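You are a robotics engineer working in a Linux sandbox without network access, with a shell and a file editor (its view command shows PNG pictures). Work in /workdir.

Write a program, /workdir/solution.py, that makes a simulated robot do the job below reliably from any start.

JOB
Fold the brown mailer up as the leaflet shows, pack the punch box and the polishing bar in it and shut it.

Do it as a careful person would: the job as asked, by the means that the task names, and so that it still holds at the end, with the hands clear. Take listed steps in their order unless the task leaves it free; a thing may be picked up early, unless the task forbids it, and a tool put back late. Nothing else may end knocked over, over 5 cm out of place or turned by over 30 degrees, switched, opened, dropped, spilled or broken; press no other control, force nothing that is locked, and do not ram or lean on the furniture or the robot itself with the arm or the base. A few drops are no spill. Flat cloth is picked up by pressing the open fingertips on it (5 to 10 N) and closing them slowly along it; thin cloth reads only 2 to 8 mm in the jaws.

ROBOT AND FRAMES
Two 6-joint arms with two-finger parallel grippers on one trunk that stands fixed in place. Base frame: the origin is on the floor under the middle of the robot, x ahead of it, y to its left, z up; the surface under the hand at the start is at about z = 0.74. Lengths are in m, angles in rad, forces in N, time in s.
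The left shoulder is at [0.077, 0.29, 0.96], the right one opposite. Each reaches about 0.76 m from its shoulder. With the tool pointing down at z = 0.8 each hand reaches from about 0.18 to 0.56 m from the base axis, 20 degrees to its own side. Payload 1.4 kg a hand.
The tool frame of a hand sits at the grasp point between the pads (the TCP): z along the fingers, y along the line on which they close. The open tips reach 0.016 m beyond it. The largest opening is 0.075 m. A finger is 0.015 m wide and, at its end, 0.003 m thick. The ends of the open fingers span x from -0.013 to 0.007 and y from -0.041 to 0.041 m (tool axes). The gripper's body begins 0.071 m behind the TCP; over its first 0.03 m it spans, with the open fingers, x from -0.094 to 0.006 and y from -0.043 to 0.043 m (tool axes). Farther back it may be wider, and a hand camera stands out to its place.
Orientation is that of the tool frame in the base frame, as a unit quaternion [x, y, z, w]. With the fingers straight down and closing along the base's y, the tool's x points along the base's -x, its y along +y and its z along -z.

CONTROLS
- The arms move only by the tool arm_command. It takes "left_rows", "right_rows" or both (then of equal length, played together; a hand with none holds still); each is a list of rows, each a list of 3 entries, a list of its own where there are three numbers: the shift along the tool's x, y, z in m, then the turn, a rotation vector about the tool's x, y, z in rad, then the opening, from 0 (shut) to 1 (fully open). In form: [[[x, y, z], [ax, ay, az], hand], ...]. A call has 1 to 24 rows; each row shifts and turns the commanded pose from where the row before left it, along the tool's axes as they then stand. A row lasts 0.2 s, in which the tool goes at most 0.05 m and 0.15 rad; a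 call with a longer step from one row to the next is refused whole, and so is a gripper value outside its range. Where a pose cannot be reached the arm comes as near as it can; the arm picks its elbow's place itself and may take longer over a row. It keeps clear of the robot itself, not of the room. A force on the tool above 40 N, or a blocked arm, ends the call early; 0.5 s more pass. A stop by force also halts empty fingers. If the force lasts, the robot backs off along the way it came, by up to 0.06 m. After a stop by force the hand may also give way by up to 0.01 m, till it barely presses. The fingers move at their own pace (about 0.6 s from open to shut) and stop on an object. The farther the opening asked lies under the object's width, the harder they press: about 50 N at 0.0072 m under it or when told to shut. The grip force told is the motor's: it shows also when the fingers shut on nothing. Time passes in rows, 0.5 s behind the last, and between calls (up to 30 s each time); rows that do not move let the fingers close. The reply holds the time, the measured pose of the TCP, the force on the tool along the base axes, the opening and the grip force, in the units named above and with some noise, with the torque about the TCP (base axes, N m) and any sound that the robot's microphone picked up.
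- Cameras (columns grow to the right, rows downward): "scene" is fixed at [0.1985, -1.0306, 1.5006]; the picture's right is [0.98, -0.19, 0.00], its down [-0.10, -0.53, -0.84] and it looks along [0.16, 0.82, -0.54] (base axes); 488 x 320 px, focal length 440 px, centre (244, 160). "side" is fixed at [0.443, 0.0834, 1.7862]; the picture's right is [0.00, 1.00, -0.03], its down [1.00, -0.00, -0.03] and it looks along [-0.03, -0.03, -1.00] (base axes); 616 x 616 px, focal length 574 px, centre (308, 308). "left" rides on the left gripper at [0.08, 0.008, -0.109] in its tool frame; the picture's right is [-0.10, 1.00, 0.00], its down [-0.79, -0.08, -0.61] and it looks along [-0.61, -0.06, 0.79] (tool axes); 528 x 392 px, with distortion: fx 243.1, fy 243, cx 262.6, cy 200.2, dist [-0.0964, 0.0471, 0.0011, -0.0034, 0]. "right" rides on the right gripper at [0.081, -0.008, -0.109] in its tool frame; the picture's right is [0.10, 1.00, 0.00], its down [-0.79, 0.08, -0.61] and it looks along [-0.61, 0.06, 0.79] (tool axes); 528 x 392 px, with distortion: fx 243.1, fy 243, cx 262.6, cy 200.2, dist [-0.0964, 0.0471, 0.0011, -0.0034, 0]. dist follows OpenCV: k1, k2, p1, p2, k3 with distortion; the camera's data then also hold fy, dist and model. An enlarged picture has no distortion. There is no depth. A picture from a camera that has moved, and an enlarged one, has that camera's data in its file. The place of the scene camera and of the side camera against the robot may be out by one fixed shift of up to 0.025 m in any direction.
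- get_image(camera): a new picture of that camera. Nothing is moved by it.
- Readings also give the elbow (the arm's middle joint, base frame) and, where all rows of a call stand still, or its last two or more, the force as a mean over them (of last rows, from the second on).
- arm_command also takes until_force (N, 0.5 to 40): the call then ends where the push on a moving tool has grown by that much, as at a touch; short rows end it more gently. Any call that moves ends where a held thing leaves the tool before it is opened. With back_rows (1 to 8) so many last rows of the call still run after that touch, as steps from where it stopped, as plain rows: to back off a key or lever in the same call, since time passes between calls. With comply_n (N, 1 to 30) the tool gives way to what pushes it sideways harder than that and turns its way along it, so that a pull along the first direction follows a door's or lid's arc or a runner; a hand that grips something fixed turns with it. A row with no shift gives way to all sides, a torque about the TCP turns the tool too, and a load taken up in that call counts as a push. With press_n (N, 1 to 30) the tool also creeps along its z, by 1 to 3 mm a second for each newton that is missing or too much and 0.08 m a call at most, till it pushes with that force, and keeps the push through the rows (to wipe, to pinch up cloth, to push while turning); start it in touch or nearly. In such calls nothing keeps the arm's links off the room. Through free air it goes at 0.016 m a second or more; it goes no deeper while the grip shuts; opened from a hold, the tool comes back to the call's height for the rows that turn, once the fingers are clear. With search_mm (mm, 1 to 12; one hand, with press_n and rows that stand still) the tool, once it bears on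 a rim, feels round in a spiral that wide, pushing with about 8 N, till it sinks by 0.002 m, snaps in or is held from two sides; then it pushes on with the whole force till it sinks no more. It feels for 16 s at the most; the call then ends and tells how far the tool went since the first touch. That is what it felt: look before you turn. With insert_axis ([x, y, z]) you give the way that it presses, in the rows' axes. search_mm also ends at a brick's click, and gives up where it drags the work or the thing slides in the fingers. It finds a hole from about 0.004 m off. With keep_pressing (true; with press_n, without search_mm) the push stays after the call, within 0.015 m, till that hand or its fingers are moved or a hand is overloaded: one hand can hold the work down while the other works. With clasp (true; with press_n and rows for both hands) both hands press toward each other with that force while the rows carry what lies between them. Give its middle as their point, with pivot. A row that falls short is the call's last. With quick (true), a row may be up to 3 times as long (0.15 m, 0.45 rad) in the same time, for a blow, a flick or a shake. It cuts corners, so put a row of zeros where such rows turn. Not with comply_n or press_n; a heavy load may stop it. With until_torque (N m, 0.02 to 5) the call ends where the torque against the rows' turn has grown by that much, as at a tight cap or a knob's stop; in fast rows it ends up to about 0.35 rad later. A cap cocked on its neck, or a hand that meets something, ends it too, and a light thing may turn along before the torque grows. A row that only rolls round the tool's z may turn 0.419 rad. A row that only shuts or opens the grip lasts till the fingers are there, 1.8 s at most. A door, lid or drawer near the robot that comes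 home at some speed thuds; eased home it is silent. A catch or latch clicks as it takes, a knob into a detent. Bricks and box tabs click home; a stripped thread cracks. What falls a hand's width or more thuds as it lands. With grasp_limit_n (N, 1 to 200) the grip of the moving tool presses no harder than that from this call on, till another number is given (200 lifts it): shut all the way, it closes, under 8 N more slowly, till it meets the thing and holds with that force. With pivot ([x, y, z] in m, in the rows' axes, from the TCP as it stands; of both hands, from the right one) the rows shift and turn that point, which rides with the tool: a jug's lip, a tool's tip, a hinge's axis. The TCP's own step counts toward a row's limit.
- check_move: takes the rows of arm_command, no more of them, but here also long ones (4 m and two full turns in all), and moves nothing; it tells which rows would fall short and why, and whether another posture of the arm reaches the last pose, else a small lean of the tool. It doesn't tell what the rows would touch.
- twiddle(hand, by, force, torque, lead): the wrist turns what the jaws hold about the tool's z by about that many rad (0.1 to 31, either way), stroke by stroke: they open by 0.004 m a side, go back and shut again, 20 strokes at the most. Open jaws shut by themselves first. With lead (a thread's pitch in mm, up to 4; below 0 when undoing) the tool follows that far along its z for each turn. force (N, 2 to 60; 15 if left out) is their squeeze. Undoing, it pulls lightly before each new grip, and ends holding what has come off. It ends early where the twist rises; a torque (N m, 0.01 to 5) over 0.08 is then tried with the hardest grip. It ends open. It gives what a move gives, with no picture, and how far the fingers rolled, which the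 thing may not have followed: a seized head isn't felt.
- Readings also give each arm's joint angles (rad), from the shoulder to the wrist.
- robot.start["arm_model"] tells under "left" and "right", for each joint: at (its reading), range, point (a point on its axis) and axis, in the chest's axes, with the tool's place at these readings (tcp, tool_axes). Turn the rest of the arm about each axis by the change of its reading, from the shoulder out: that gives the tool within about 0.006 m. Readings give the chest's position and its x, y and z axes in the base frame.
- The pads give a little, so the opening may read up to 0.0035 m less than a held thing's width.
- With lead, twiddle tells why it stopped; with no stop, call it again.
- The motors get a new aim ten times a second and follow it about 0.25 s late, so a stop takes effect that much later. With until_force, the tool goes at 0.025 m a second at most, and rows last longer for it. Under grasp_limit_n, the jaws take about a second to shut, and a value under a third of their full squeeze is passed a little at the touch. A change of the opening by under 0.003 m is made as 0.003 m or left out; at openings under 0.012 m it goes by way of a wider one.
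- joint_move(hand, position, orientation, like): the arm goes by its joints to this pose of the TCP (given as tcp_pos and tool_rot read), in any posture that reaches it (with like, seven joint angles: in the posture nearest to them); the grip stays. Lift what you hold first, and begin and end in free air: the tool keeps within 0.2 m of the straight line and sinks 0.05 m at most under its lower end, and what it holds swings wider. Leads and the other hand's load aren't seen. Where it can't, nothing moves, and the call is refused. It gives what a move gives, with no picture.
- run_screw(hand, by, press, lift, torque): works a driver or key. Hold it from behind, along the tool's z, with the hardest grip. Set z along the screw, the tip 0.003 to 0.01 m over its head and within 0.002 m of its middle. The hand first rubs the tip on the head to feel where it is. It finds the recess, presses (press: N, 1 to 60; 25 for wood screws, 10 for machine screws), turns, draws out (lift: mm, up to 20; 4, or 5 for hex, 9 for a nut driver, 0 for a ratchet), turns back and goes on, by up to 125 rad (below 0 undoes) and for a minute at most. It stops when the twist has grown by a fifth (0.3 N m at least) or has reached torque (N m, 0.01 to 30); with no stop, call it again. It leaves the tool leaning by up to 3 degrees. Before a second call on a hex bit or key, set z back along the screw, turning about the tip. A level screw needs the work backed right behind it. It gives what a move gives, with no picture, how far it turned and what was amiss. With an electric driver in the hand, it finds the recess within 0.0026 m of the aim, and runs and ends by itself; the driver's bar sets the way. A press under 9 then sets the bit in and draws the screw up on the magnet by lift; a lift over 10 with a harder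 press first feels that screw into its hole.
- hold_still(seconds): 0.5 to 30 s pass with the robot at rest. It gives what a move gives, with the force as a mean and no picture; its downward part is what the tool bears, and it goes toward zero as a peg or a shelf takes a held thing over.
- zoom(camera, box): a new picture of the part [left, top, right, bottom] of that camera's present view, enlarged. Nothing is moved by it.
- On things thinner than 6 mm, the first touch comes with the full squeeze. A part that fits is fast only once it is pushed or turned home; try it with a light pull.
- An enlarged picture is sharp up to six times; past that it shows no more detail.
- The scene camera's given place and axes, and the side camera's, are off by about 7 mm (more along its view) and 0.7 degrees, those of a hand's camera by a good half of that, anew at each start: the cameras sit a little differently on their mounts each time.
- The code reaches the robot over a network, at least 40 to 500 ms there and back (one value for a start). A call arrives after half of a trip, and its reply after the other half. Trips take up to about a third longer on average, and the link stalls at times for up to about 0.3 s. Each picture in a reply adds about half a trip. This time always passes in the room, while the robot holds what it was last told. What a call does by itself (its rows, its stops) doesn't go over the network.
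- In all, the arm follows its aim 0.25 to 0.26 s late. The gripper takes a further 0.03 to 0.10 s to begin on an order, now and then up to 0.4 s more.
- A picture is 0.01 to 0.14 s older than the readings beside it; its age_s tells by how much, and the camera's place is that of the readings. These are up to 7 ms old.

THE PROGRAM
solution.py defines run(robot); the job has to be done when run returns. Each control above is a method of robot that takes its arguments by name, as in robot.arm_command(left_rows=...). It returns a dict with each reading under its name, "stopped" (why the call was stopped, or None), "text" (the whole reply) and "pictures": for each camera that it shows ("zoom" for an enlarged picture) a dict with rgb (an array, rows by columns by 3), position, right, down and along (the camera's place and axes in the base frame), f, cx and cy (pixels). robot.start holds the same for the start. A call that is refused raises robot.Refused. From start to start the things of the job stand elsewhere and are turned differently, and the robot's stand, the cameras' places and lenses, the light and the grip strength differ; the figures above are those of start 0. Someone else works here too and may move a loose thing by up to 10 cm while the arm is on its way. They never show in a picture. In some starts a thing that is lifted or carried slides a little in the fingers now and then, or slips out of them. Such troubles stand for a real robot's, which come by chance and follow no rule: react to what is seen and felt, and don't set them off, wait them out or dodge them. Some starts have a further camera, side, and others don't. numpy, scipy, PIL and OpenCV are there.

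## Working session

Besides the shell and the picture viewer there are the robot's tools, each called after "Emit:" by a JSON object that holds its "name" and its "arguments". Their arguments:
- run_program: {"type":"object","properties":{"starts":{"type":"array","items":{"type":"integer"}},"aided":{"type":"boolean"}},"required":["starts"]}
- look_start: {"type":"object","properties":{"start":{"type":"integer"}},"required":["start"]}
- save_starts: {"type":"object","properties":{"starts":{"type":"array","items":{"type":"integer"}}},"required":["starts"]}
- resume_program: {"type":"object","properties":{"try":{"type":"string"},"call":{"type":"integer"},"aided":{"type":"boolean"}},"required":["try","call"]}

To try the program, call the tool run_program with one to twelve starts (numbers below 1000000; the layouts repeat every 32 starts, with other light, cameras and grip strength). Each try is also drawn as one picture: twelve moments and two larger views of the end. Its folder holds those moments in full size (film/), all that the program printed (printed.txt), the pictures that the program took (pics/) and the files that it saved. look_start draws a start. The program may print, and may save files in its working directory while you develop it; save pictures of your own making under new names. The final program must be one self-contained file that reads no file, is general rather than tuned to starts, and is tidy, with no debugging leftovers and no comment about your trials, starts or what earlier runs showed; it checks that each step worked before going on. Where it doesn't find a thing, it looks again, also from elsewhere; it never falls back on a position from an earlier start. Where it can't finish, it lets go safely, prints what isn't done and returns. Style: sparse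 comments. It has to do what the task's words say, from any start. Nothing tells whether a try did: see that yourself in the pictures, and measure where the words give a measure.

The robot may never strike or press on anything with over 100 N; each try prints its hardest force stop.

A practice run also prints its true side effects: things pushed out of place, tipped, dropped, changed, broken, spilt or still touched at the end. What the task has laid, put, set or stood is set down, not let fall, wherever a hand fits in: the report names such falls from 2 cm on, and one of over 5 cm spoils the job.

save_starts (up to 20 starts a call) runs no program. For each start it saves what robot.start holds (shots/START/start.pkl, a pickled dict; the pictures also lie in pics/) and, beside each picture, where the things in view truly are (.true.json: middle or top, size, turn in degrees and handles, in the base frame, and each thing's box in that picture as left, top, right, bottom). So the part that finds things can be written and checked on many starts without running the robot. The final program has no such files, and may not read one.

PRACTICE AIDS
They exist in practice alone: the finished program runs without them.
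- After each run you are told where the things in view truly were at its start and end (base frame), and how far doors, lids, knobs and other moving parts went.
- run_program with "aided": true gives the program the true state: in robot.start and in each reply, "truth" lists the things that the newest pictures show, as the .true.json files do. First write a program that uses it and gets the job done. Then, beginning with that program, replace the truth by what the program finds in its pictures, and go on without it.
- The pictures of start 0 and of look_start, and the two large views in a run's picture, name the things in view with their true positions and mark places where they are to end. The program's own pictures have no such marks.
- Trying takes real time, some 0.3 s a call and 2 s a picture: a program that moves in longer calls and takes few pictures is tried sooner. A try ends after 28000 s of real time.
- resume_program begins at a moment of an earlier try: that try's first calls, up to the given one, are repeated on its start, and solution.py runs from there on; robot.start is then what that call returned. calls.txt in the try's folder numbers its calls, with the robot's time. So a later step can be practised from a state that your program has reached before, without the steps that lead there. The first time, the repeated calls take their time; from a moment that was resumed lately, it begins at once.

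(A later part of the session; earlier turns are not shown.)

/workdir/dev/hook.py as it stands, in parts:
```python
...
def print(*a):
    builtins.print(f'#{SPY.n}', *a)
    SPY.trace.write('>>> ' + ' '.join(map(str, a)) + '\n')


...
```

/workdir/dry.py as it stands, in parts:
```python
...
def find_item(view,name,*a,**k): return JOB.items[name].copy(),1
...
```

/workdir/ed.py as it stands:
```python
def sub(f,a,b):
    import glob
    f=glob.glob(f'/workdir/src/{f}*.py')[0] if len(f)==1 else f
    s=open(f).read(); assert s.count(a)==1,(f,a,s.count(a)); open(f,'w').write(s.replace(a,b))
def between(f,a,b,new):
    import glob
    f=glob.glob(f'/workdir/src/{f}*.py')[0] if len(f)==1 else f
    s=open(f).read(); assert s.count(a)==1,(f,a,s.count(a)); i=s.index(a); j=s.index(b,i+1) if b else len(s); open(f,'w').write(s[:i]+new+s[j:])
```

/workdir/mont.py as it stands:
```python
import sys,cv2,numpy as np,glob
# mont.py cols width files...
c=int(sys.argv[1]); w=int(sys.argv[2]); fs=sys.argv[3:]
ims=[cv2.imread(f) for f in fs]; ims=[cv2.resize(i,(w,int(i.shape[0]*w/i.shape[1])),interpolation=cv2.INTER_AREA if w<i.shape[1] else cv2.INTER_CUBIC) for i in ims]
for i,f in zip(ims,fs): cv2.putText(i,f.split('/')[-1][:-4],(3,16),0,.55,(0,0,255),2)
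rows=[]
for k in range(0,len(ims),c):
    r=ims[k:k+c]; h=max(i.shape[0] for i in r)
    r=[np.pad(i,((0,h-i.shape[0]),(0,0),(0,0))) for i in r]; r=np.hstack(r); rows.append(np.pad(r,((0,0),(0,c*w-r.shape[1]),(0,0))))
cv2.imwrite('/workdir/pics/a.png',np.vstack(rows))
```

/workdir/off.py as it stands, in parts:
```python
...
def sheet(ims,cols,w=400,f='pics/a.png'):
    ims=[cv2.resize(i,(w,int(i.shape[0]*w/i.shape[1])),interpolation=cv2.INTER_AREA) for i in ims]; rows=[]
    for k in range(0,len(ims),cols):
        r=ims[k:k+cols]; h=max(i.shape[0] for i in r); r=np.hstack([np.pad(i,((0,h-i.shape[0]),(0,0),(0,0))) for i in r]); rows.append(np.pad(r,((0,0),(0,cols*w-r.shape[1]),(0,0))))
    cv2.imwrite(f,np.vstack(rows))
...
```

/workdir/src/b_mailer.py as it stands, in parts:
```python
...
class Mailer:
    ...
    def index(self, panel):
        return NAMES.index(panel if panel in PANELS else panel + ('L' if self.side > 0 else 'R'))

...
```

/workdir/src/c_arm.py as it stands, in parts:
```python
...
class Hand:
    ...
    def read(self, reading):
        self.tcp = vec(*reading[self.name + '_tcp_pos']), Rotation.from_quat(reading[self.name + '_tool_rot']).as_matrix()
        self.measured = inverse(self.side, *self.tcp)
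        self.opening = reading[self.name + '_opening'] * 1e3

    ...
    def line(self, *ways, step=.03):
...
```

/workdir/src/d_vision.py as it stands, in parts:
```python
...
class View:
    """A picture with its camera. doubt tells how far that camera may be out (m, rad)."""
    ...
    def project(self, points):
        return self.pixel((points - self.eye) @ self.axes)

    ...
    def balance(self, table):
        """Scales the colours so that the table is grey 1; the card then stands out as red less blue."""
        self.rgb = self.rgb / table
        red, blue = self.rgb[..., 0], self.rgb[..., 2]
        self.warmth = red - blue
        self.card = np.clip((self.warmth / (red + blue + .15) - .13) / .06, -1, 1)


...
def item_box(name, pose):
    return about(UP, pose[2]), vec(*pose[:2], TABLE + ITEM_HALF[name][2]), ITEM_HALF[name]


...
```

```bash
cd /workdir; sed -n '46,150p' runs/063_start15/trace.txt | cut -c1-190
```

```text
#46 66s visit:<tour:<survey:<survey:881 | 432,10,-81.5 |l 12,16,161 e1,-1,-0 F-9,-10,-4 o75
#47 66s tour:<survey:<survey:881 left
#48 71s retire:<tour:<survey:<survey:881 | 432,10,-81.5 |l -305,-78,238 e-0,-0,-0 F0,4,3 o75
>>> survey 434,5,-81.8 edge 0.302 widths 0.464 0.454 ['scene', 'side']  true 432,10,-81.5 pun err [-0.3 -1.9  0.3] pol err [-0.4  0.3  0.3]
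>>> 71s stage 0 find the blank and the items: ok
#49 81s pick:413<park:492<clear_table:502<lay_out:135<crease_lid:178 | 434,5,-81.8 |l -292,21,70 e0,-4,-1 F-1,-1,0 o75
#50 81s pick:414<park:492<clear_table:502<lay_out:135<crease_lid:178 left
#51 85s retire:<pick:431<park:492<clear_table:502<lay_out:135<crease_lid:178 | 434,5,-81.8 |l -310,-80,240 e-0,0,2 F1,5,2 o75
#52 85s locate:<pick:432<park:492<clear_table:502<lay_out:135<crease_lid:178 scene
#53 85s locate:<pick:432<park:492<clear_table:502<lay_out:135<crease_lid:178 side
#54 90s pick:413<park:492<clear_table:502<lay_out:135<crease_lid:178 | 434,5,-81.8 |l -292,23,71 e0,-2,-1 F-1,0,0 o75
#55 90s pick:414<park:492<clear_table:502<lay_out:135<crease_lid:178 left
#56 94s retire:<pick:431<park:492<clear_table:502<lay_out:135<crease_lid:178 | 434,5,-81.8 |l -309,-81,240 e0,0,1 F2,0,-2 o75
#57 94s locate:<pick:432<park:492<clear_table:502<lay_out:135<crease_lid:178 scene
#58 94s locate:<pick:432<park:492<clear_table:502<lay_out:135<crease_lid:178 side
#59 100s pick:413<park:492<clear_table:502<lay_out:135<crease_lid:178 | 434,5,-81.8 |l -293,24,70 e-0,-1,-1 F-0,1,1 o75
#60 100s pick:414<park:492<clear_table:502<lay_out:135<crease_lid:178 left
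#61 104s retire:<pick:431<park:492<clear_table:502<lay_out:135<crease_lid:178 | 434,5,-81.8 |l -310,-80,240 e-1,1,2 F3,-3,-4 o75
#62 104s locate:<pick:432<park:492<clear_table:502<lay_out:135<crease_lid:178 scene
#63 104s locate:<pick:432<park:492<clear_table:502<lay_out:135<crease_lid:178 side
#64 110s pick:413<park:492<clear_table:502<lay_out:135<crease_lid:178 | 434,5,-81.8 |l -292,22,71 e0,-3,-0 F0,-2,1 o75
#65 110s pick:414<park:492<clear_table:502<lay_out:135<crease_lid:178 left
#66 114s retire:<pick:431<park:492<clear_table:502<lay_out:135<crease_lid:178 | 434,5,-81.8 |l -309,-81,240 e0,-0,1 F-1,0,-2 o75
#67 114s locate:<pick:432<park:492<clear_table:502<lay_out:135<crease_lid:178 scene
#68 114s locate:<pick:432<park:492<clear_table:502<lay_out:135<crease_lid:178 side
#69 120s pick:413<park:492<clear_table:502<lay_out:135<crease_lid:178 | 434,5,-81.8 |r 290,47,71 e-0,3,0 F-1,-2,-0 o75
#70 120s pick:414<park:492<clear_table:502<lay_out:135<crease_lid:178 right
#71 124s pick:420<park:492<clear_table:502<lay_out:135<crease_lid:178 | 434,5,-81.8 pol(0.536, -0.286, 0.749, -51.0, 0) |r 314,60,6 e1,3,1 F-0,1,1 o36
#72 125s pick:427<park:492<clear_table:502<lay_out:135<crease_lid:178 | 434,5,-81.8 pol(0.53, -0.287, 0.772, -51.0, 1) |r 313,54,32 e-0,-2,-4 F-0,-3,-5 o36
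#73 129s set_down:437<park:495<clear_table:502<lay_out:135<crease_lid:178 | 434,5,-81.8 pol(0.537, -0.357, 0.748, 0.0, 0) |r 382,51,6 e0,-3,0 F-1,-1,4 o36
#74 130s set_down:442<park:495<clear_table:502<lay_out:135<crease_lid:178 | 434,5,-81.8 |r 382,51,4 e0,-3,-2 F-1,-0,1 o44
#75 131s park:498<clear_table:502<lay_out:135<crease_lid:178 | 434,5,-81.8 |r 383,55,56 e1,1,1 F0,3,-3 o44
#76 134s visit:<look:<lay_out:136<crease_lid:178 | 434,5,-81.8 |l -98,-83,149 e-0,1,-0 F2,4,2 o75
#77 136s visit:<look:<lay_out:136<crease_lid:178 | 434,5,-81.8 |r 147,-63,159 e1,-1,-1 F2,2,0 o74
#78 136s look:<lay_out:136<crease_lid:178 left
#79 136s look:<lay_out:136<crease_lid:178 right
#80 136s look:<lay_out:136<crease_lid:178 scene
#81 136s look:<lay_out:136<crease_lid:178 side
>>> look 434,5,-81.8 (0.0s)
#82 140s press:58<drag:163<lay_out:142<crease_lid:178 | 434,5,-81.9 |l -53,86,4 e-2,-1,-1 F2,3,6 o0
#83 144s press:58<drag:163<lay_out:142<crease_lid:178 | 434,5,-81.8 |l -53,86,4 e-2,-1,-1 F1,3,5 o0 |r 54,-40,5 e1,-2,0 F1,-1,6 o0
#84 148s drag:167<lay_out:142<crease_lid:178 | 412,-18,-30.4 |l -75,45,3 e-2,2,-1 F1,2,4 o0 |r 80,-8,5 e-2,-2,0 F-4,-9,5 o0
#85 150s drag:171<lay_out:142<crease_lid:178 | 412,-18,-30.2 |l -72,43,46 e1,-0,1 F1,-0,-1 o75 |r 82,-8,44 e-0,-2,-1 F-1,-1,-0 o75
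#86 150s look:<lay_out:143<crease_lid:178 left
#87 150s look:<lay_out:143<crease_lid:178 right
#88 150s look:<lay_out:143<crease_lid:178 scene
#89 150s look:<lay_out:143<crease_lid:178 side
>>> look 412,-18,-30.2 (0.0s)
#90 154s retire:<travel:<press:55<drag:163<lay_out:142<crease_lid:178 | 412,-18,-30.3 |r 54,-295,239 e-0,-0,0 F2,3,-2 o75
#91 156s press:58<drag:163<lay_out:142<crease_lid:178 | 412,-18,-30.2 |l 6,104,4 e-2,0,-0 F6,1,6 o0
#92 160s press:58<drag:163<lay_out:142<crease_lid:178 | 412,-18,-30.2 |l 6,103,4 e-2,-0,-0 F2,-0,5 o0 |r -1,-58,5 e-1,0,0 F0,0,6 o0
#93 163s drag:167<lay_out:142<crease_lid:178 | 441,-16,-0.6 |l -43,84,5 e3,1,0 F3,2,1 o0 |r 34,-53,4 e-11,-1,-0 F-11,-5,6 o0
#94 166s drag:171<lay_out:142<crease_lid:178 | 441,-16,-0.1 |l -42,83,46 e2,-0,1 F1,-1,-0 o75 |r 44,-53,45 e-1,-1,1 F0,-0,-0 o75
#95 166s look:<lay_out:143<crease_lid:178 left
#96 166s look:<lay_out:143<crease_lid:178 right
#97 166s look:<lay_out:143<crease_lid:178 scene
#98 166s look:<lay_out:143<crease_lid:178 side
>>> look 441,-16,-0.1 (0.0s)
#99 170s pick:413<park:492<clear_table:502<lay_out:140<crease_lid:178 | 441,-16,-0.1 |l -28,314,69 e-2,0,-2 F1,-1,-0 o75
#100 170s pick:414<park:492<clear_table:502<lay_out:140<crease_lid:178 left
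#101 175s pick:420<park:492<clear_table:502<lay_out:140<crease_lid:178 | 441,-16,-0.1 pun(0.43, 0.318, 0.748, -140.0, 0) |l -4,335,6 e3,1,0 F0,0,1 o36
#102 176s pick:427<park:492<clear_table:502<lay_out:140<crease_lid:178 | 441,-16,-0.1 pun(0.423, 0.318, 0.774, -140.0, 1) |l -11,335,32 e-4,1,-4 F-0,-1,-5 o36
#103 180s set_down:437<park:495<clear_table:502<lay_out:140<crease_lid:178 | 441,-16,-0.1 pun(0.483, 0.413, 0.749, 150.0, 1) |l 50,423,6 e-5,-2,0 F-10,-3,5 o36
#104 181s set_down:442<park:495<clear_table:502<lay_out:140<crease_lid:178 | 441,-16,-0.1 pun(0.483, 0.413, 0.748, 150.0, 0) |l 54,425,7 e-0,-0,1 F-1,1,1 o44
#105 183s park:498<clear_table:502<lay_out:140<crease_lid:178 | 441,-16,-0.1 |l 55,425,56 e0,0,0 F7,2,-3 o44
#106 186s visit:<look:<lay_out:141<crease_lid:178 | 441,-16,-0.1 |l -75,166,195 e0,-0,-1 F4,-1,1 o75
#107 188s visit:<look:<lay_out:141<crease_lid:178 | 441,-16,-0.1 |r -51,-66,201 e-1,2,-1 F1,1,-0 o75
#108 188s look:<lay_out:141<crease_lid:178 left
#109 188s look:<lay_out:141<crease_lid:178 right
#110 188s look:<lay_out:141<crease_lid:178 scene
#111 188s look:<lay_out:141<crease_lid:178 side
>>> look 441,-16,-0.1 (0.0s)
#112 194s press:58<crease_lid:181 | 441,-16,-0.1 |r -2,89,-1 e-3,1,-4 F0,-2,17 o0
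#113 199s crease_lid:190 | 441,-16,-0.1 |l 0,250,-0 e0,-2,1 F-2,8,3 o0 |r -2,89,-1 e-3,1,-4 F1,-2,17 o0
#114 200s crease_lid:193 | 441,-16,-0.1 lid=9 tuck=4 |l 1,247,28 e0,-2,-1 F0,8,-0 o0 |r -2,89,-1 e-3,1,-4 F2,-2,17 o0
#115 202s crease_lid:193 | 441,-16,-0.1 lid=21 tuck=9 |l 0,237,59 e0,-2,-0 F4,8,0 o0 |r -2,89,-1 e-3,1,-4 F-0,-2,15 o0
#116 204s crease_lid:193 | 441,-16,-0.1 lid=32 |l 0,224,83 e-0,-2,-0 F4,7,2 o0 |r -2,89,-1 e-3,1,-4 F0,-2,16 o0
#117 205s crease_lid:193 | 441,-16,-0.1 lid=44 |l -0,205,105 e-0,-1,-1 F-2,6,4 o0 |r -2,89,-1 e-3,1,-4 F1,-2,15 o0
#118 206s crease_lid:195 | 441,-16,-0.1 lid=16 tuck=1 |l 0,270,73 e0,3,1 F-3,-1,-1 o0 |r -2,89,-1 e-3,1,-4 F0,-3,16 o0
#119 208s crease_lid:197 | 441,-16,-0.1 |r 3,87,65 e2,-0,2 F-1,1,-3 o0
#120 211s visit:<look: | 441,-16,-0.1 |l -35,199,179 e-1,0,0 F2,0,-0 o75
#121 215s visit:<look: | 441,-16,-0.1 |r -7,-120,167 e-3,0,-1 F-5,-1,-1 o75
#122 215s look: left
#123 215s look: right
#124 215s look: scene
#125 215s look: side
>>> look 441,-16,-0.1 (0.0s)
>>> 215s stage 1 raise the lid: ok
#126 219s fold_front:212 | 441,-12,-0.2 lid=12 tilt12 |l -1,146,4 e-2,-0,0 F-2,-1,7 o0
#127 226s pinch:67<fold_front:214 | 441,-14,-0.1 front=21 back=3 lid=6 tilt8 |l -1,148,5 e-1,-0,1 F0,-1,6 o0 |r -31,-68,33 e-1,2,2 F-1,-1,2 o2
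#128 226s pinch:67<fold_front:214 | 441,-14,-0.1 tilt8 |l -1,148,5 e-1,-0,1 F1,-0,7 o0 |r -31,-68,33 e-1,2,2 F-0,0,1 o2
#129 230s retire:<fold_front:217 | 441,-14,0.0 tilt9 |l -129,315,239 e2,0,0 F5,0,3 o75
#130 235s wait:<fold_front:226 | 454,-73,20.5 front=96 back=0 lid=14 beR=3 oR=3 tilt3 |r -33,-47,31 e27,-0,14 F3,-0,6 o2
#131 238s wait:<fold_front:226 | 452,-83,14.4 front=135 oR=1 |r -33,-30,18 e17,14,2 F-3,-3,8 o2
#132 245s wait:<fold_front:226 | 452,-83,14.4 |r -33,-30,18 e17,14,2 F2,0,7 o2
#133 250s fold_front:229 | 450,-4,-10.5 front=79 oR=3 tilt3 |r -33,-51,33 e36,-50,9 F-4,-5,2 o2
#134 252s fold_front:229 | 451,40,-26.2 feR=2 tilt3 |r -33,-52,31 e15,7,7 F-2,-7,2 o2
#135 254s fold_front:231 | 450,40,-26.4 beR=1 oR=0 |r -59,-68,82 e-1,2,0 F-1,-4,-3 o22
#136 256s visit:<look: | 450,40,-26.4 |l -150,68,212 e3,-1,3 F-0,1,1 o75
#137 259s visit:<look: | 450,40,-26.4 |r 7,-116,182 e-0,2,2 F1,3,1 o75
#138 259s look: left
#139 259s look: right
#140 259s look: scene
#141 259s look: side
>>> look 450,40,-26.4 (0.0s)
```

```bash
cd /workdir; sed -n '50,135p' runs/063_start6/trace.txt | sed 's/<clear_table.*crease_lid:[0-9]*//; s/| 343,-4[78],-132.[0-9]//' | cut -c1-150
```

```text
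>>> survey 343,-47,-132.8 edge 0.194 widths 0.372 0.494 ['scene', 'side']  true 346,-51,-133.6 pun err [-1.2 -2.8 -0.3] pol err [  3.6   6.8 -12.3]
>>> 69s stage 0 find the blank and the items: ok
#50 79s pick:413<park:492  |l -107,-177,74 e0,-0,-1 F1,0,1 o75
#51 79s pick:414<park:492 left
#52 84s pick:420<park:492  pun(0.283, 0.166, 0.748, 22.0, 0) |l -114,-198,7 e-1,-1,-1 F1,-2,1 o38
#53 85s pick:427<park:492  pun(0.282, 0.166, 0.776, 22.0, 2) |l -113,-199,37 e-0,-1,-1 F-1,0,-2 o37
#54 89s set_down:437<park:495  pun(0.276, 0.283, 0.748, 90.0, 0) |l -196,-283,7 e1,0,1 F1,-2,6 o37
#55 90s set_down:442<park:495  |l -196,-283,6 e1,-0,-1 F-0,0,1 o44
#56 92s park:498  |l -198,-284,57 e-1,-1,0 F3,-1,-2 o44
#57 96s pick:413<park:492  |r 221,169,70 e1,-2,-2 F1,2,1 o75
#58 96s pick:414<park:492 right
#59 100s retire:<pick:431<park:492  |r 207,147,238 e-0,-0,-0 F0,-1,-4 o75
#60 100s locate:<pick:432<park:492 scene
#61 100s locate:<pick:432<park:492 side
#62 106s visit:<scan:<locate:<pick:432<park:492  |r 107,178,174 e0,-0,-1 F2,-0,-2 o75
#63 106s scan:<locate:<pick:432<park:492 right
#64 111s retire:<locate:<pick:432<park:492  |r 208,148,241 e1,0,2 F1,-2,-2 o75
#65 113s retire:<locate:<pick:432<park:492  |l -235,-261,237 e-2,-1,-2 F3,-1,-5 o75
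#66 115s visit:<scan:<locate:<pick:432<park:492  |r 179,164,229 e-0,0,1 F2,-2,-4 o75
#67 115s scan:<locate:<pick:432<park:492 right
#68 117s retire:<locate:<pick:432<park:492  |r 208,147,238 e0,-1,-0 F-0,-2,-1 o75
#69 118s retire:<locate:<pick:432<park:492  |l -235,-261,237 e-2,-1,-1 F-0,0,-0 o75
#70 120s visit:<scan:<locate:<pick:432<park:492  |r 110,57,159 e-0,-2,2 F-0,2,0 o75
#71 120s scan:<locate:<pick:432<park:492 right
#72 122s retire:<locate:<pick:432<park:492  |r 207,148,241 e-0,0,2 F-0,-4,-2 o75
#73 123s retire:<locate:<pick:432<park:492  |l -235,-261,237 e-2,-1,-1 F0,0,-1 o75
#74 126s visit:<scan:<locate:<pick:432<park:492  |l -293,-392,176 e-1,0,-1 F0,0,0 o75
#75 126s scan:<locate:<pick:432<park:492 left
#76 127s retire:<locate:<pick:432<park:492  |r 208,148,241 e-0,0,2 F0,-0,-2 o75
#77 129s retire:<locate:<pick:432<park:492  |l -233,-257,240 e-0,3,1 F-2,-2,-3 o75
#78 131s visit:<scan:<locate:<pick:432<park:492  |l -251,-319,217 e-1,1,-0 F1,-2,-1 o75
#79 131s scan:<locate:<pick:432<park:492 left
#80 132s retire:<locate:<pick:432<park:492  |r 208,148,241 e-0,0,2 F-1,-1,-2 o75
#81 133s retire:<locate:<pick:432<park:492  |l -233,-260,238 e-0,-0,-1 F-4,2,3 o75
#82 137s visit:<scan:<locate:<pick:432<park:492  |l -120,-111,147 e1,1,-2 F-1,-6,-2 o75
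#83 137s scan:<locate:<pick:432<park:492 left
#84 138s retire:<locate:<pick:432<park:492  |r 207,148,241 e-0,1,2 F0,-1,-1 o75
#85 142s retire:<locate:<pick:432<park:492  |l -232,-261,238 e0,-1,-0 F0,3,2 o75
#86 144s visit:<scan:<locate:<pick:432<park:492  |l -440,-273,172 e-0,2,-2 F2,0,-1 o75
#87 144s scan:<locate:<pick:432<park:492 left
#88 145s retire:<locate:<pick:432<park:492  |r 207,148,241 e-0,1,3 F0,-2,-0 o75
#89 147s retire:<locate:<pick:432<park:492  |l -233,-262,237 e0,-2,-1 F-5,-0,3 o75
#90 152s pick:413<park:492  |r 212,160,70 e1,-2,-1 F1,1,1 o75
#91 152s pick:414<park:492 right
#92 155s retire:<pick:431<park:492  |r 209,146,238 e1,-1,-1 F-1,-4,-5 o75
#93 155s locate:<pick:432<park:492 scene
#94 155s locate:<pick:432<park:492 side
#95 159s visit:<scan:<locate:<pick:432<park:492  |r -27,61,164 e-1,-1,1 F-5,3,2 o75
#96 159s scan:<locate:<pick:432<park:492 right
#97 162s retire:<locate:<pick:432<park:492  |r 209,146,239 e1,-2,0 F-4,4,4 o75
#98 163s retire:<locate:<pick:432<park:492  |l -232,-262,237 e1,-2,-1 F-1,-0,0 o75
#99 165s visit:<scan:<locate:<pick:432<park:492  |r 247,89,192 e2,-3,0 F-1,-3,-1 o75
#100 165s scan:<locate:<pick:432<park:492 right
#101 167s retire:<locate:<pick:432<park:492  |r 207,147,240 e-1,-1,2 F2,2,-1 o75
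#102 168s retire:<locate:<pick:432<park:492  |l -232,-262,237 e1,-2,-1 F-2,-1,0 o75
#103 172s pick:413<park:492  |r 232,172,72 e-0,-1,1 F1,-1,0 o75
#104 172s pick:414<park:492 right
#105 176s retire:<pick:431<park:492  |r 208,147,237 e-0,-0,-1 F-2,-3,-5 o75
#106 176s locate:<pick:432<park:492 scene
#107 176s locate:<pick:432<park:492 side
#108 179s visit:<scan:<locate:<pick:432<park:492  |r 115,45,213 e1,-3,-1 F2,-1,-2 o75
#109 179s scan:<locate:<pick:432<park:492 right
#110 180s retire:<locate:<pick:432<park:492  |r 207,147,239 e-1,0,1 F-4,4,4 o75
#111 181s retire:<locate:<pick:432<park:492  |l -232,-263,237 e1,-2,-1 F-0,1,0 o75
#112 184s visit:<scan:<locate:<pick:432<park:492  |r 33,93,128 e1,-3,-2 F-1,2,2 o75
#113 184s scan:<locate:<pick:432<park:492 right
#114 186s retire:<locate:<pick:432<park:492  |r 209,147,241 e1,-1,2 F-0,-7,-5 o75
#115 187s retire:<locate:<pick:432<park:492  |l -232,-263,237 e1,-3,-1 F-2,1,-0 o75
#116 189s visit:<scan:<locate:<pick:432<park:492  |r 126,169,188 e-0,-1,-2 F3,-1,1 o75
#117 189s scan:<locate:<pick:432<park:492 right
#118 191s retire:<locate:<pick:432<park:492  |r 207,145,239 e-0,-2,0 F1,-3,-5 o75
#119 192s retire:<locate:<pick:432<park:492  |l -232,-263,237 e1,-3,-1 F-0,-0,0 o75
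#120 194s visit:<scan:<locate:<pick:432<park:492  |l -439,-257,166 e-4,-3,-2 F3,-0,-2 o75
#121 194s scan:<locate:<pick:432<park:492 left
#122 195s retire:<locate:<pick:432<park:492  |r 208,146,239 e1,-2,0 F-0,-0,-1 o75
#123 198s retire:<locate:<pick:432<park:492  |l -235,-257,238 e-2,3,-1 F-5,-0,4 o75
#124 202s pick:413<park:492  |r 215,161,69 e1,-3,-2 F0,0,1 o75
#125 202s pick:414<park:492 right
#126 205s retire:<pick:431<park:492  |r 208,147,239 e-0,-1,0 F-0,-0,-3 o75
#127 205s locate:<pick:432<park:492 scene
#128 205s locate:<pick:432<park:492 side
#129 208s visit:<scan:<locate:<pick:432<park:492  |r 229,212,193 e-0,-2,-2 F0,0,0 o75
#130 208s scan:<locate:<pick:432<park:492 right
#131 210s retire:<locate:<pick:432<park:492  |r 209,146,241 e1,-1,3 F-1,-0,-3 o75
#132 210s retire:<locate:<pick:432<park:492  |l -234,-257,238 e-1,3,-1 F-1,1,-0 o75
#133 214s visit:<look:<lay_out:136<crease_lid:178  |l -118,-54,179 e1,3,1 F0,-2,-1 o75
```

```bash
cd /workdir; python3 mont.py 3 440 runs/063_start15/pics/050_left.png runs/063_start15/pics/100_left.png runs/063_start6/pics/058_right.png runs/063_start6/pics/060_scene.png runs/063_start6/pics/061_side.png runs/063_start6/pics/067_right.png
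cat >> off.py <<'P'
_L={}
def load(run):
    if run not in _L: _L[run]=pickle.load(open(f'runs/{run}/log.pkl','rb'))
    return _L[run]
def getview(run,call):
    d=[v for v in load(run)['views'] if v['call']==call][0]; v=View.__new__(View); vars(v).update({k:(e.copy() if hasattr(e,'copy') else e) for k,e in d.items()})
    f,=glob.glob(f'runs/{run}/pics/{call:03d}_*.png'); v.rgb=cv2.imread(f)[...,::-1].astype('f4'); v.balance(v.grey); return v
P
python3 - <<'P'
exec(open('off.py').read())
for run,c,name in(('063_start15',50,'punch box'),('063_start15',100,'punch box'),('063_start6',58,'polishing bar'),('063_start6',60,'polishing bar'),('063_start6',61,'polishing bar'),('063_start6',67,'polishing bar')):
    v=getview(run,c); print(run,c,v.grey,find_item(v,name))
P
```

```text
063_start15 50 [222.31 225.51 230.65] (array([   0.74,    0.06, -175.83]), np.float64(0.0))
063_start15 100 [193.38 195.65 200.88] (array([   0.57,   -0.33, -182.5 ]), np.float64(0.0))[ WARN:0@0.034] global loadsave.cpp:275 findDecoder imread_('runs/063_start15/pics/100_left.png'): can't open/read file: check file path/integrity
[ WARN:0@0.034] global loadsave.cpp:275 findDecoder imread_('runs/063_start6/pics/058_right.png'): can't open/read file: check file path/integrity
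[ WARN:0@0.034] global loadsave.cpp:275 findDecoder imread_('runs/063_start6/pics/060_scene.png'): can't open/read file: check file path/integrity
[ WARN:0@0.034] global loadsave.cpp:275 findDecoder imread_('runs/063_start6/pics/061_side.png'): can't open/read file: check file path/integrity
[ WARN:0@0.034] global loadsave.cpp:275 findDecoder imread_('runs/063_start6/pics/067_right.png'): can't open/read file: check file path/integrity
Traceback (most recent call last):
  File "/workdir/mont.py", line 4, in <module>
    ims=[cv2.imread(f) for f in fs]; ims=[cv2.resize(i,(w,int(i.shape[0]*w/i.shape[1])),interpolation=cv2.INTER_AREA if w<i.shape[1] else cv2.INTER_CUBIC) for i in ims]
                                                              ^^^^^^^
AttributeError: 'NoneType' object has no attribute 'shape'
Traceback (most recent call last):
  File "<stdin>", line 3, in <module>
  File "<string>", line 39, in getview
ValueError: not enough values to unpack (expected 1, got 0)
```

View /workdir/pics/a.png

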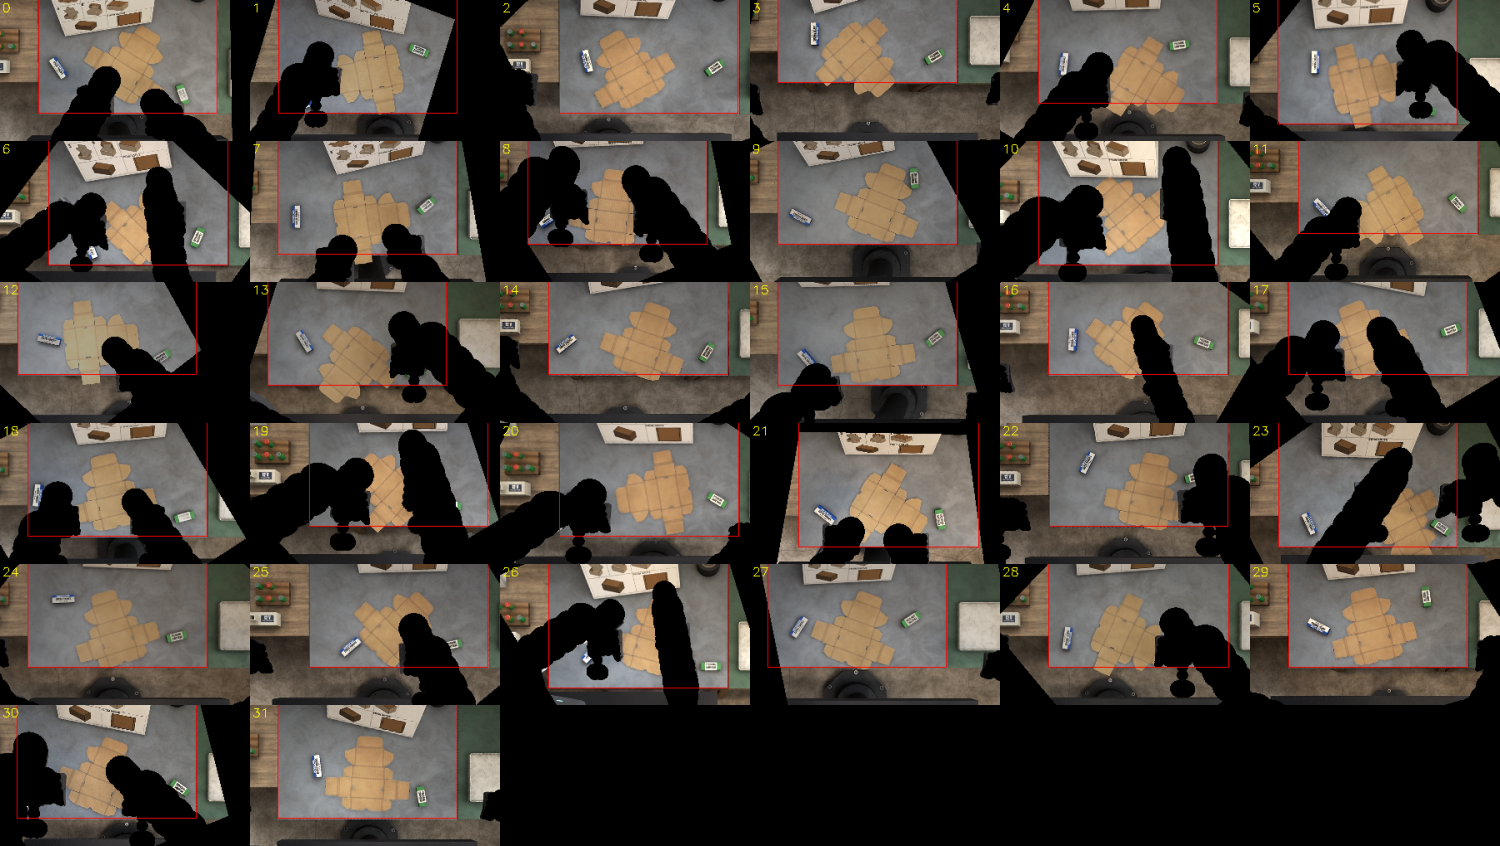

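```bash
cd /workdir; ls runs/063_start15/pics | grep png | tr '\n' ' '; echo; ls runs/063_start6/pics | grep png | tr '\n' ' '; ls -la runs/063_start6; cat runs/063_start6/pics/*.txt 2>/dev/null
```

```text
000_left.png 000_right.png 000_scene.png 000_side.png 004_scene.png 005_right.png 006_left.png 007_side.png 008_zoom.png 009_zoom.png 011_left.png 014_left.png 016_left.png 019_left.png 020_zoom.png 022_left.png 026_right.png 029_right.png 031_right.png 034_right.png 036_right.png 039_right.png 041_right.png 043_right.png 046_right.png 050_left.png 053_left.png 055_left.png 058_left.png 063_left.png 065_scene.png 066_side.png 069_left.png 071_scene.png 072_side.png 075_left.png 077_scene.png 078_side.png 081_left.png 083_scene.png 084_side.png 086_right.png 097_zoom.png 098_zoom.png 099_zoom.png 100_zoom.png 106_left.png 107_right.png 108_zoom.png 109_zoom.png 117_left.png 118_zoom.png 119_zoom.png 120_zoom.png 122_left.png 132_zoom.png 133_zoom.png 134_zoom.png 135_zoom.png 148_zoom.png 149_zoom.png 150_zoom.png 151_zoom.png 167_zoom.png 168_zoom.png 169_zoom.png 170_zoom.png 175_zoom.png 176_zoom.png 177_zoom.png 178_zoom.png 182_zoom.png 183_zoom.png 184_zoom.png 185_zoom.png 190_zoom.png 191_zoom.png 192_zoom.png 193_zoom.png 197_zoom.png 198_zoom.png 199_zoom.png 200_zoom.png 
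000_left.png 000_right.png 000_scene.png 000_side.png 004_scene.png 005_right.png 006_left.png 007_side.png 008_zoom.png 009_zoom.png 011_left.png 012_zoom.png 015_left.png 016_zoom.png 018_left.png 021_left.png 023_left.png 027_right.png 029_right.png 032_right.png 034_right.png 036_right.png 039_right.png 041_right.png 044_right.png 046_right.png 050_left.png 053_left.png 055_left.png 057_left.png 062_left.png 072_right.png 074_scene.png 075_side.png 078_right.png 083_right.png 088_right.png 092_left.png 097_left.png 102_left.png 106_left.png 111_right.png 114_scene.png 115_side.png 117_right.png 122_right.png 126_right.png 129_scene.png 130_side.png 132_right.png 136_right.png 141_right.png 145_left.png 150_right.png 152_scene.png 153_side.png 155_right.png 160_zoom.png 161_zoom.png 162_zoom.png 163_zoom.png 171_zoom.png 172_right.png 173_zoom.png 174_zoom.png 181_zoom.png 182_right.png 183_zoom.png 184_zoom.png 186_right.png 188_scene.png 189_side.png 191_right.png 195_right.png 200_right.png 204_right.png 207_scene.png 208_side.png 210_right.png 214_right.png 216_scene.png 217_side.png 219_right.png 223_right.png 228_right.png 232_right.png 234_scene.png 235_side.png 237_right.png 242_zoom.png 243_zoom.png 244_zoom.png 246_zoom.png 258_zoom.png 259_zoom.png 260_zoom.png 261_zoom.png 276_zoom.png 277_zoom.png 278_zoom.png 279_zoom.png 295_zoom.png 296_zoom.png 297_zoom.png 298_zoom.png total 2268
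drwxr-xr-x  4 agent agent    4096 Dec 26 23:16 .
drwxr-xr-x 69 agent agent    4096 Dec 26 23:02 ..
-rw-r--r--  1 agent agent    5736 Jan  1  1970 calls.txt
drwxr-xr-x  2 agent agent    4096 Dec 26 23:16 film
-rw-r--r--  1 agent agent 1667595 Jan  1  1970 film.png
-rw-r--r--  1 agent agent  481884 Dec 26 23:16 log.pkl
drwxr-xr-x  2 agent agent   12288 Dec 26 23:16 pics
-rw-r--r--  1 agent agent     530 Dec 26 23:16 printed.txt
-rw-r--r--  1 agent agent   98274 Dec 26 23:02 solution.py
-rw-r--r--  1 agent agent   25986 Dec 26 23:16 trace.txt
```

```bash
cd /workdir; head -12 runs/063_start15/calls.txt; wc -l runs/063_start15/calls.txt; head -12 runs/063_start15/trace.txt | cut -c1-100; python3 -c "
import pickle;L=pickle.load(open('runs/063_start15/log.pkl','rb'));print(len(L['views']))"; ls runs/063_start15/pics/*.png | wc -l
```

```text
1 3.2 s arm_command
2 5.8 s arm_command
3 5.8 s get_image
4 6.0 s get_image
5 6.1 s get_image
6 6.2 s get_image
7 6.7 s zoom
8 6.8 s zoom
9 10.1 s arm_command
10 10.2 s get_image
11 13.0 s arm_command
12 13.1 s get_image
172 runs/063_start15/calls.txt
#1 3s retire:<survey:<survey:881 | 432,10,-81.5 pun(0.43, 0.319, 0.748, -140.0, 0) pol(0.533, -0.288
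#2 6s retire:<survey:<survey:881 | 432,10,-81.5 |r 287,-167,238 e-2,0,-0 F1,1,-2 o75
#3 6s survey:<survey:881 scene
#4 6s survey:<survey:881 right
#5 6s survey:<survey:881 left
#6 6s survey:<survey:881 side
#7 6s tour:<survey:<survey:881 scene
#8 6s tour:<survey:<survey:881 side
#9 10s visit:<tour:<survey:<survey:881 | 432,10,-81.5 |l -44,68,137 e1,-0,1 F-2,-4,-0 o75
#10 10s tour:<survey:<survey:881 left
#11 13s visit:<tour:<survey:<survey:881 | 432,10,-81.5 |l -43,50,81 e-0,-1,0 F-0,-2,1 o75
#12 13s tour:<survey:<survey:881 left
79
83
```

```bash
cd /workdir; python3 - <<'P'
from ed import *
sub('off.py',"""    f,=glob.glob(f'runs/{run}/pics/{call:03d}_*.png'); v.rgb""","""    v.file=f=picfile(run,call); v.rgb""")
open('off.py','a').write('''def picfile(run,call):
    V=[v['call'] for v in load(run)['views']]; return sorted(glob.glob(f'runs/{run}/pics/*.png'),key=lambda f:int(f.split('/')[-1].split('_')[0]))[-len(V):][V.index(call)]
def outline(im,view,box,col=(0,0,255),k=1):
    axes,mid,half=box; C=np.array(list(itertools.product((-1,1),repeat=3))); P=(view.project(mid+(C*half)@axes.T)+.5)*k
    for i in range(8):
        for j in range(i):
            if (C[i]!=C[j]).sum()==1: cv2.line(im,tuple(P[i].astype(int)),tuple(P[j].astype(int)),col,1)
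    return im
''')
P
python3 - <<'P'
exec(open('off.py').read())
ims=[]
for run,c,name in(('063_start15',50,'punch box'),('063_start15',100,'punch box'),('063_start6',58,'polishing bar'),('063_start6',60,'polishing bar'),('063_start6',61,'polishing bar'),('063_start6',67,'polishing bar')):
    v=getview(run,c); p,s=find_item(v,name); print(run,c,v.grey,p,s); ims.append(outline(cv2.imread(v.file),v,item_box(name,p)))
sheet(ims,3,480)
P
```

```text
063_start15 50 [222.31 225.51 230.65] [   0.76    0.04 -160.83] 0.0
063_start15 100 [193.38 195.65 200.88] [   0.85    0.09 -188.03] 0.06091642256467179
063_start6 58 [134.12 137.33 144.84] [  0.33  -0.35 -23.08] 0.739208343730277
063_start6 60 [163.01 167.38 175.42] [ 0.49 -0.56  1.17] 0.34496440630603753
063_start6 61 [122.22 127.9  132.32] [  0.45  -0.56 119.2 ] 0.335624873478466
063_start6 67 [132.86 136.1  144.26] [  0.76   0.13 149.54] 0.24183004949805412
```

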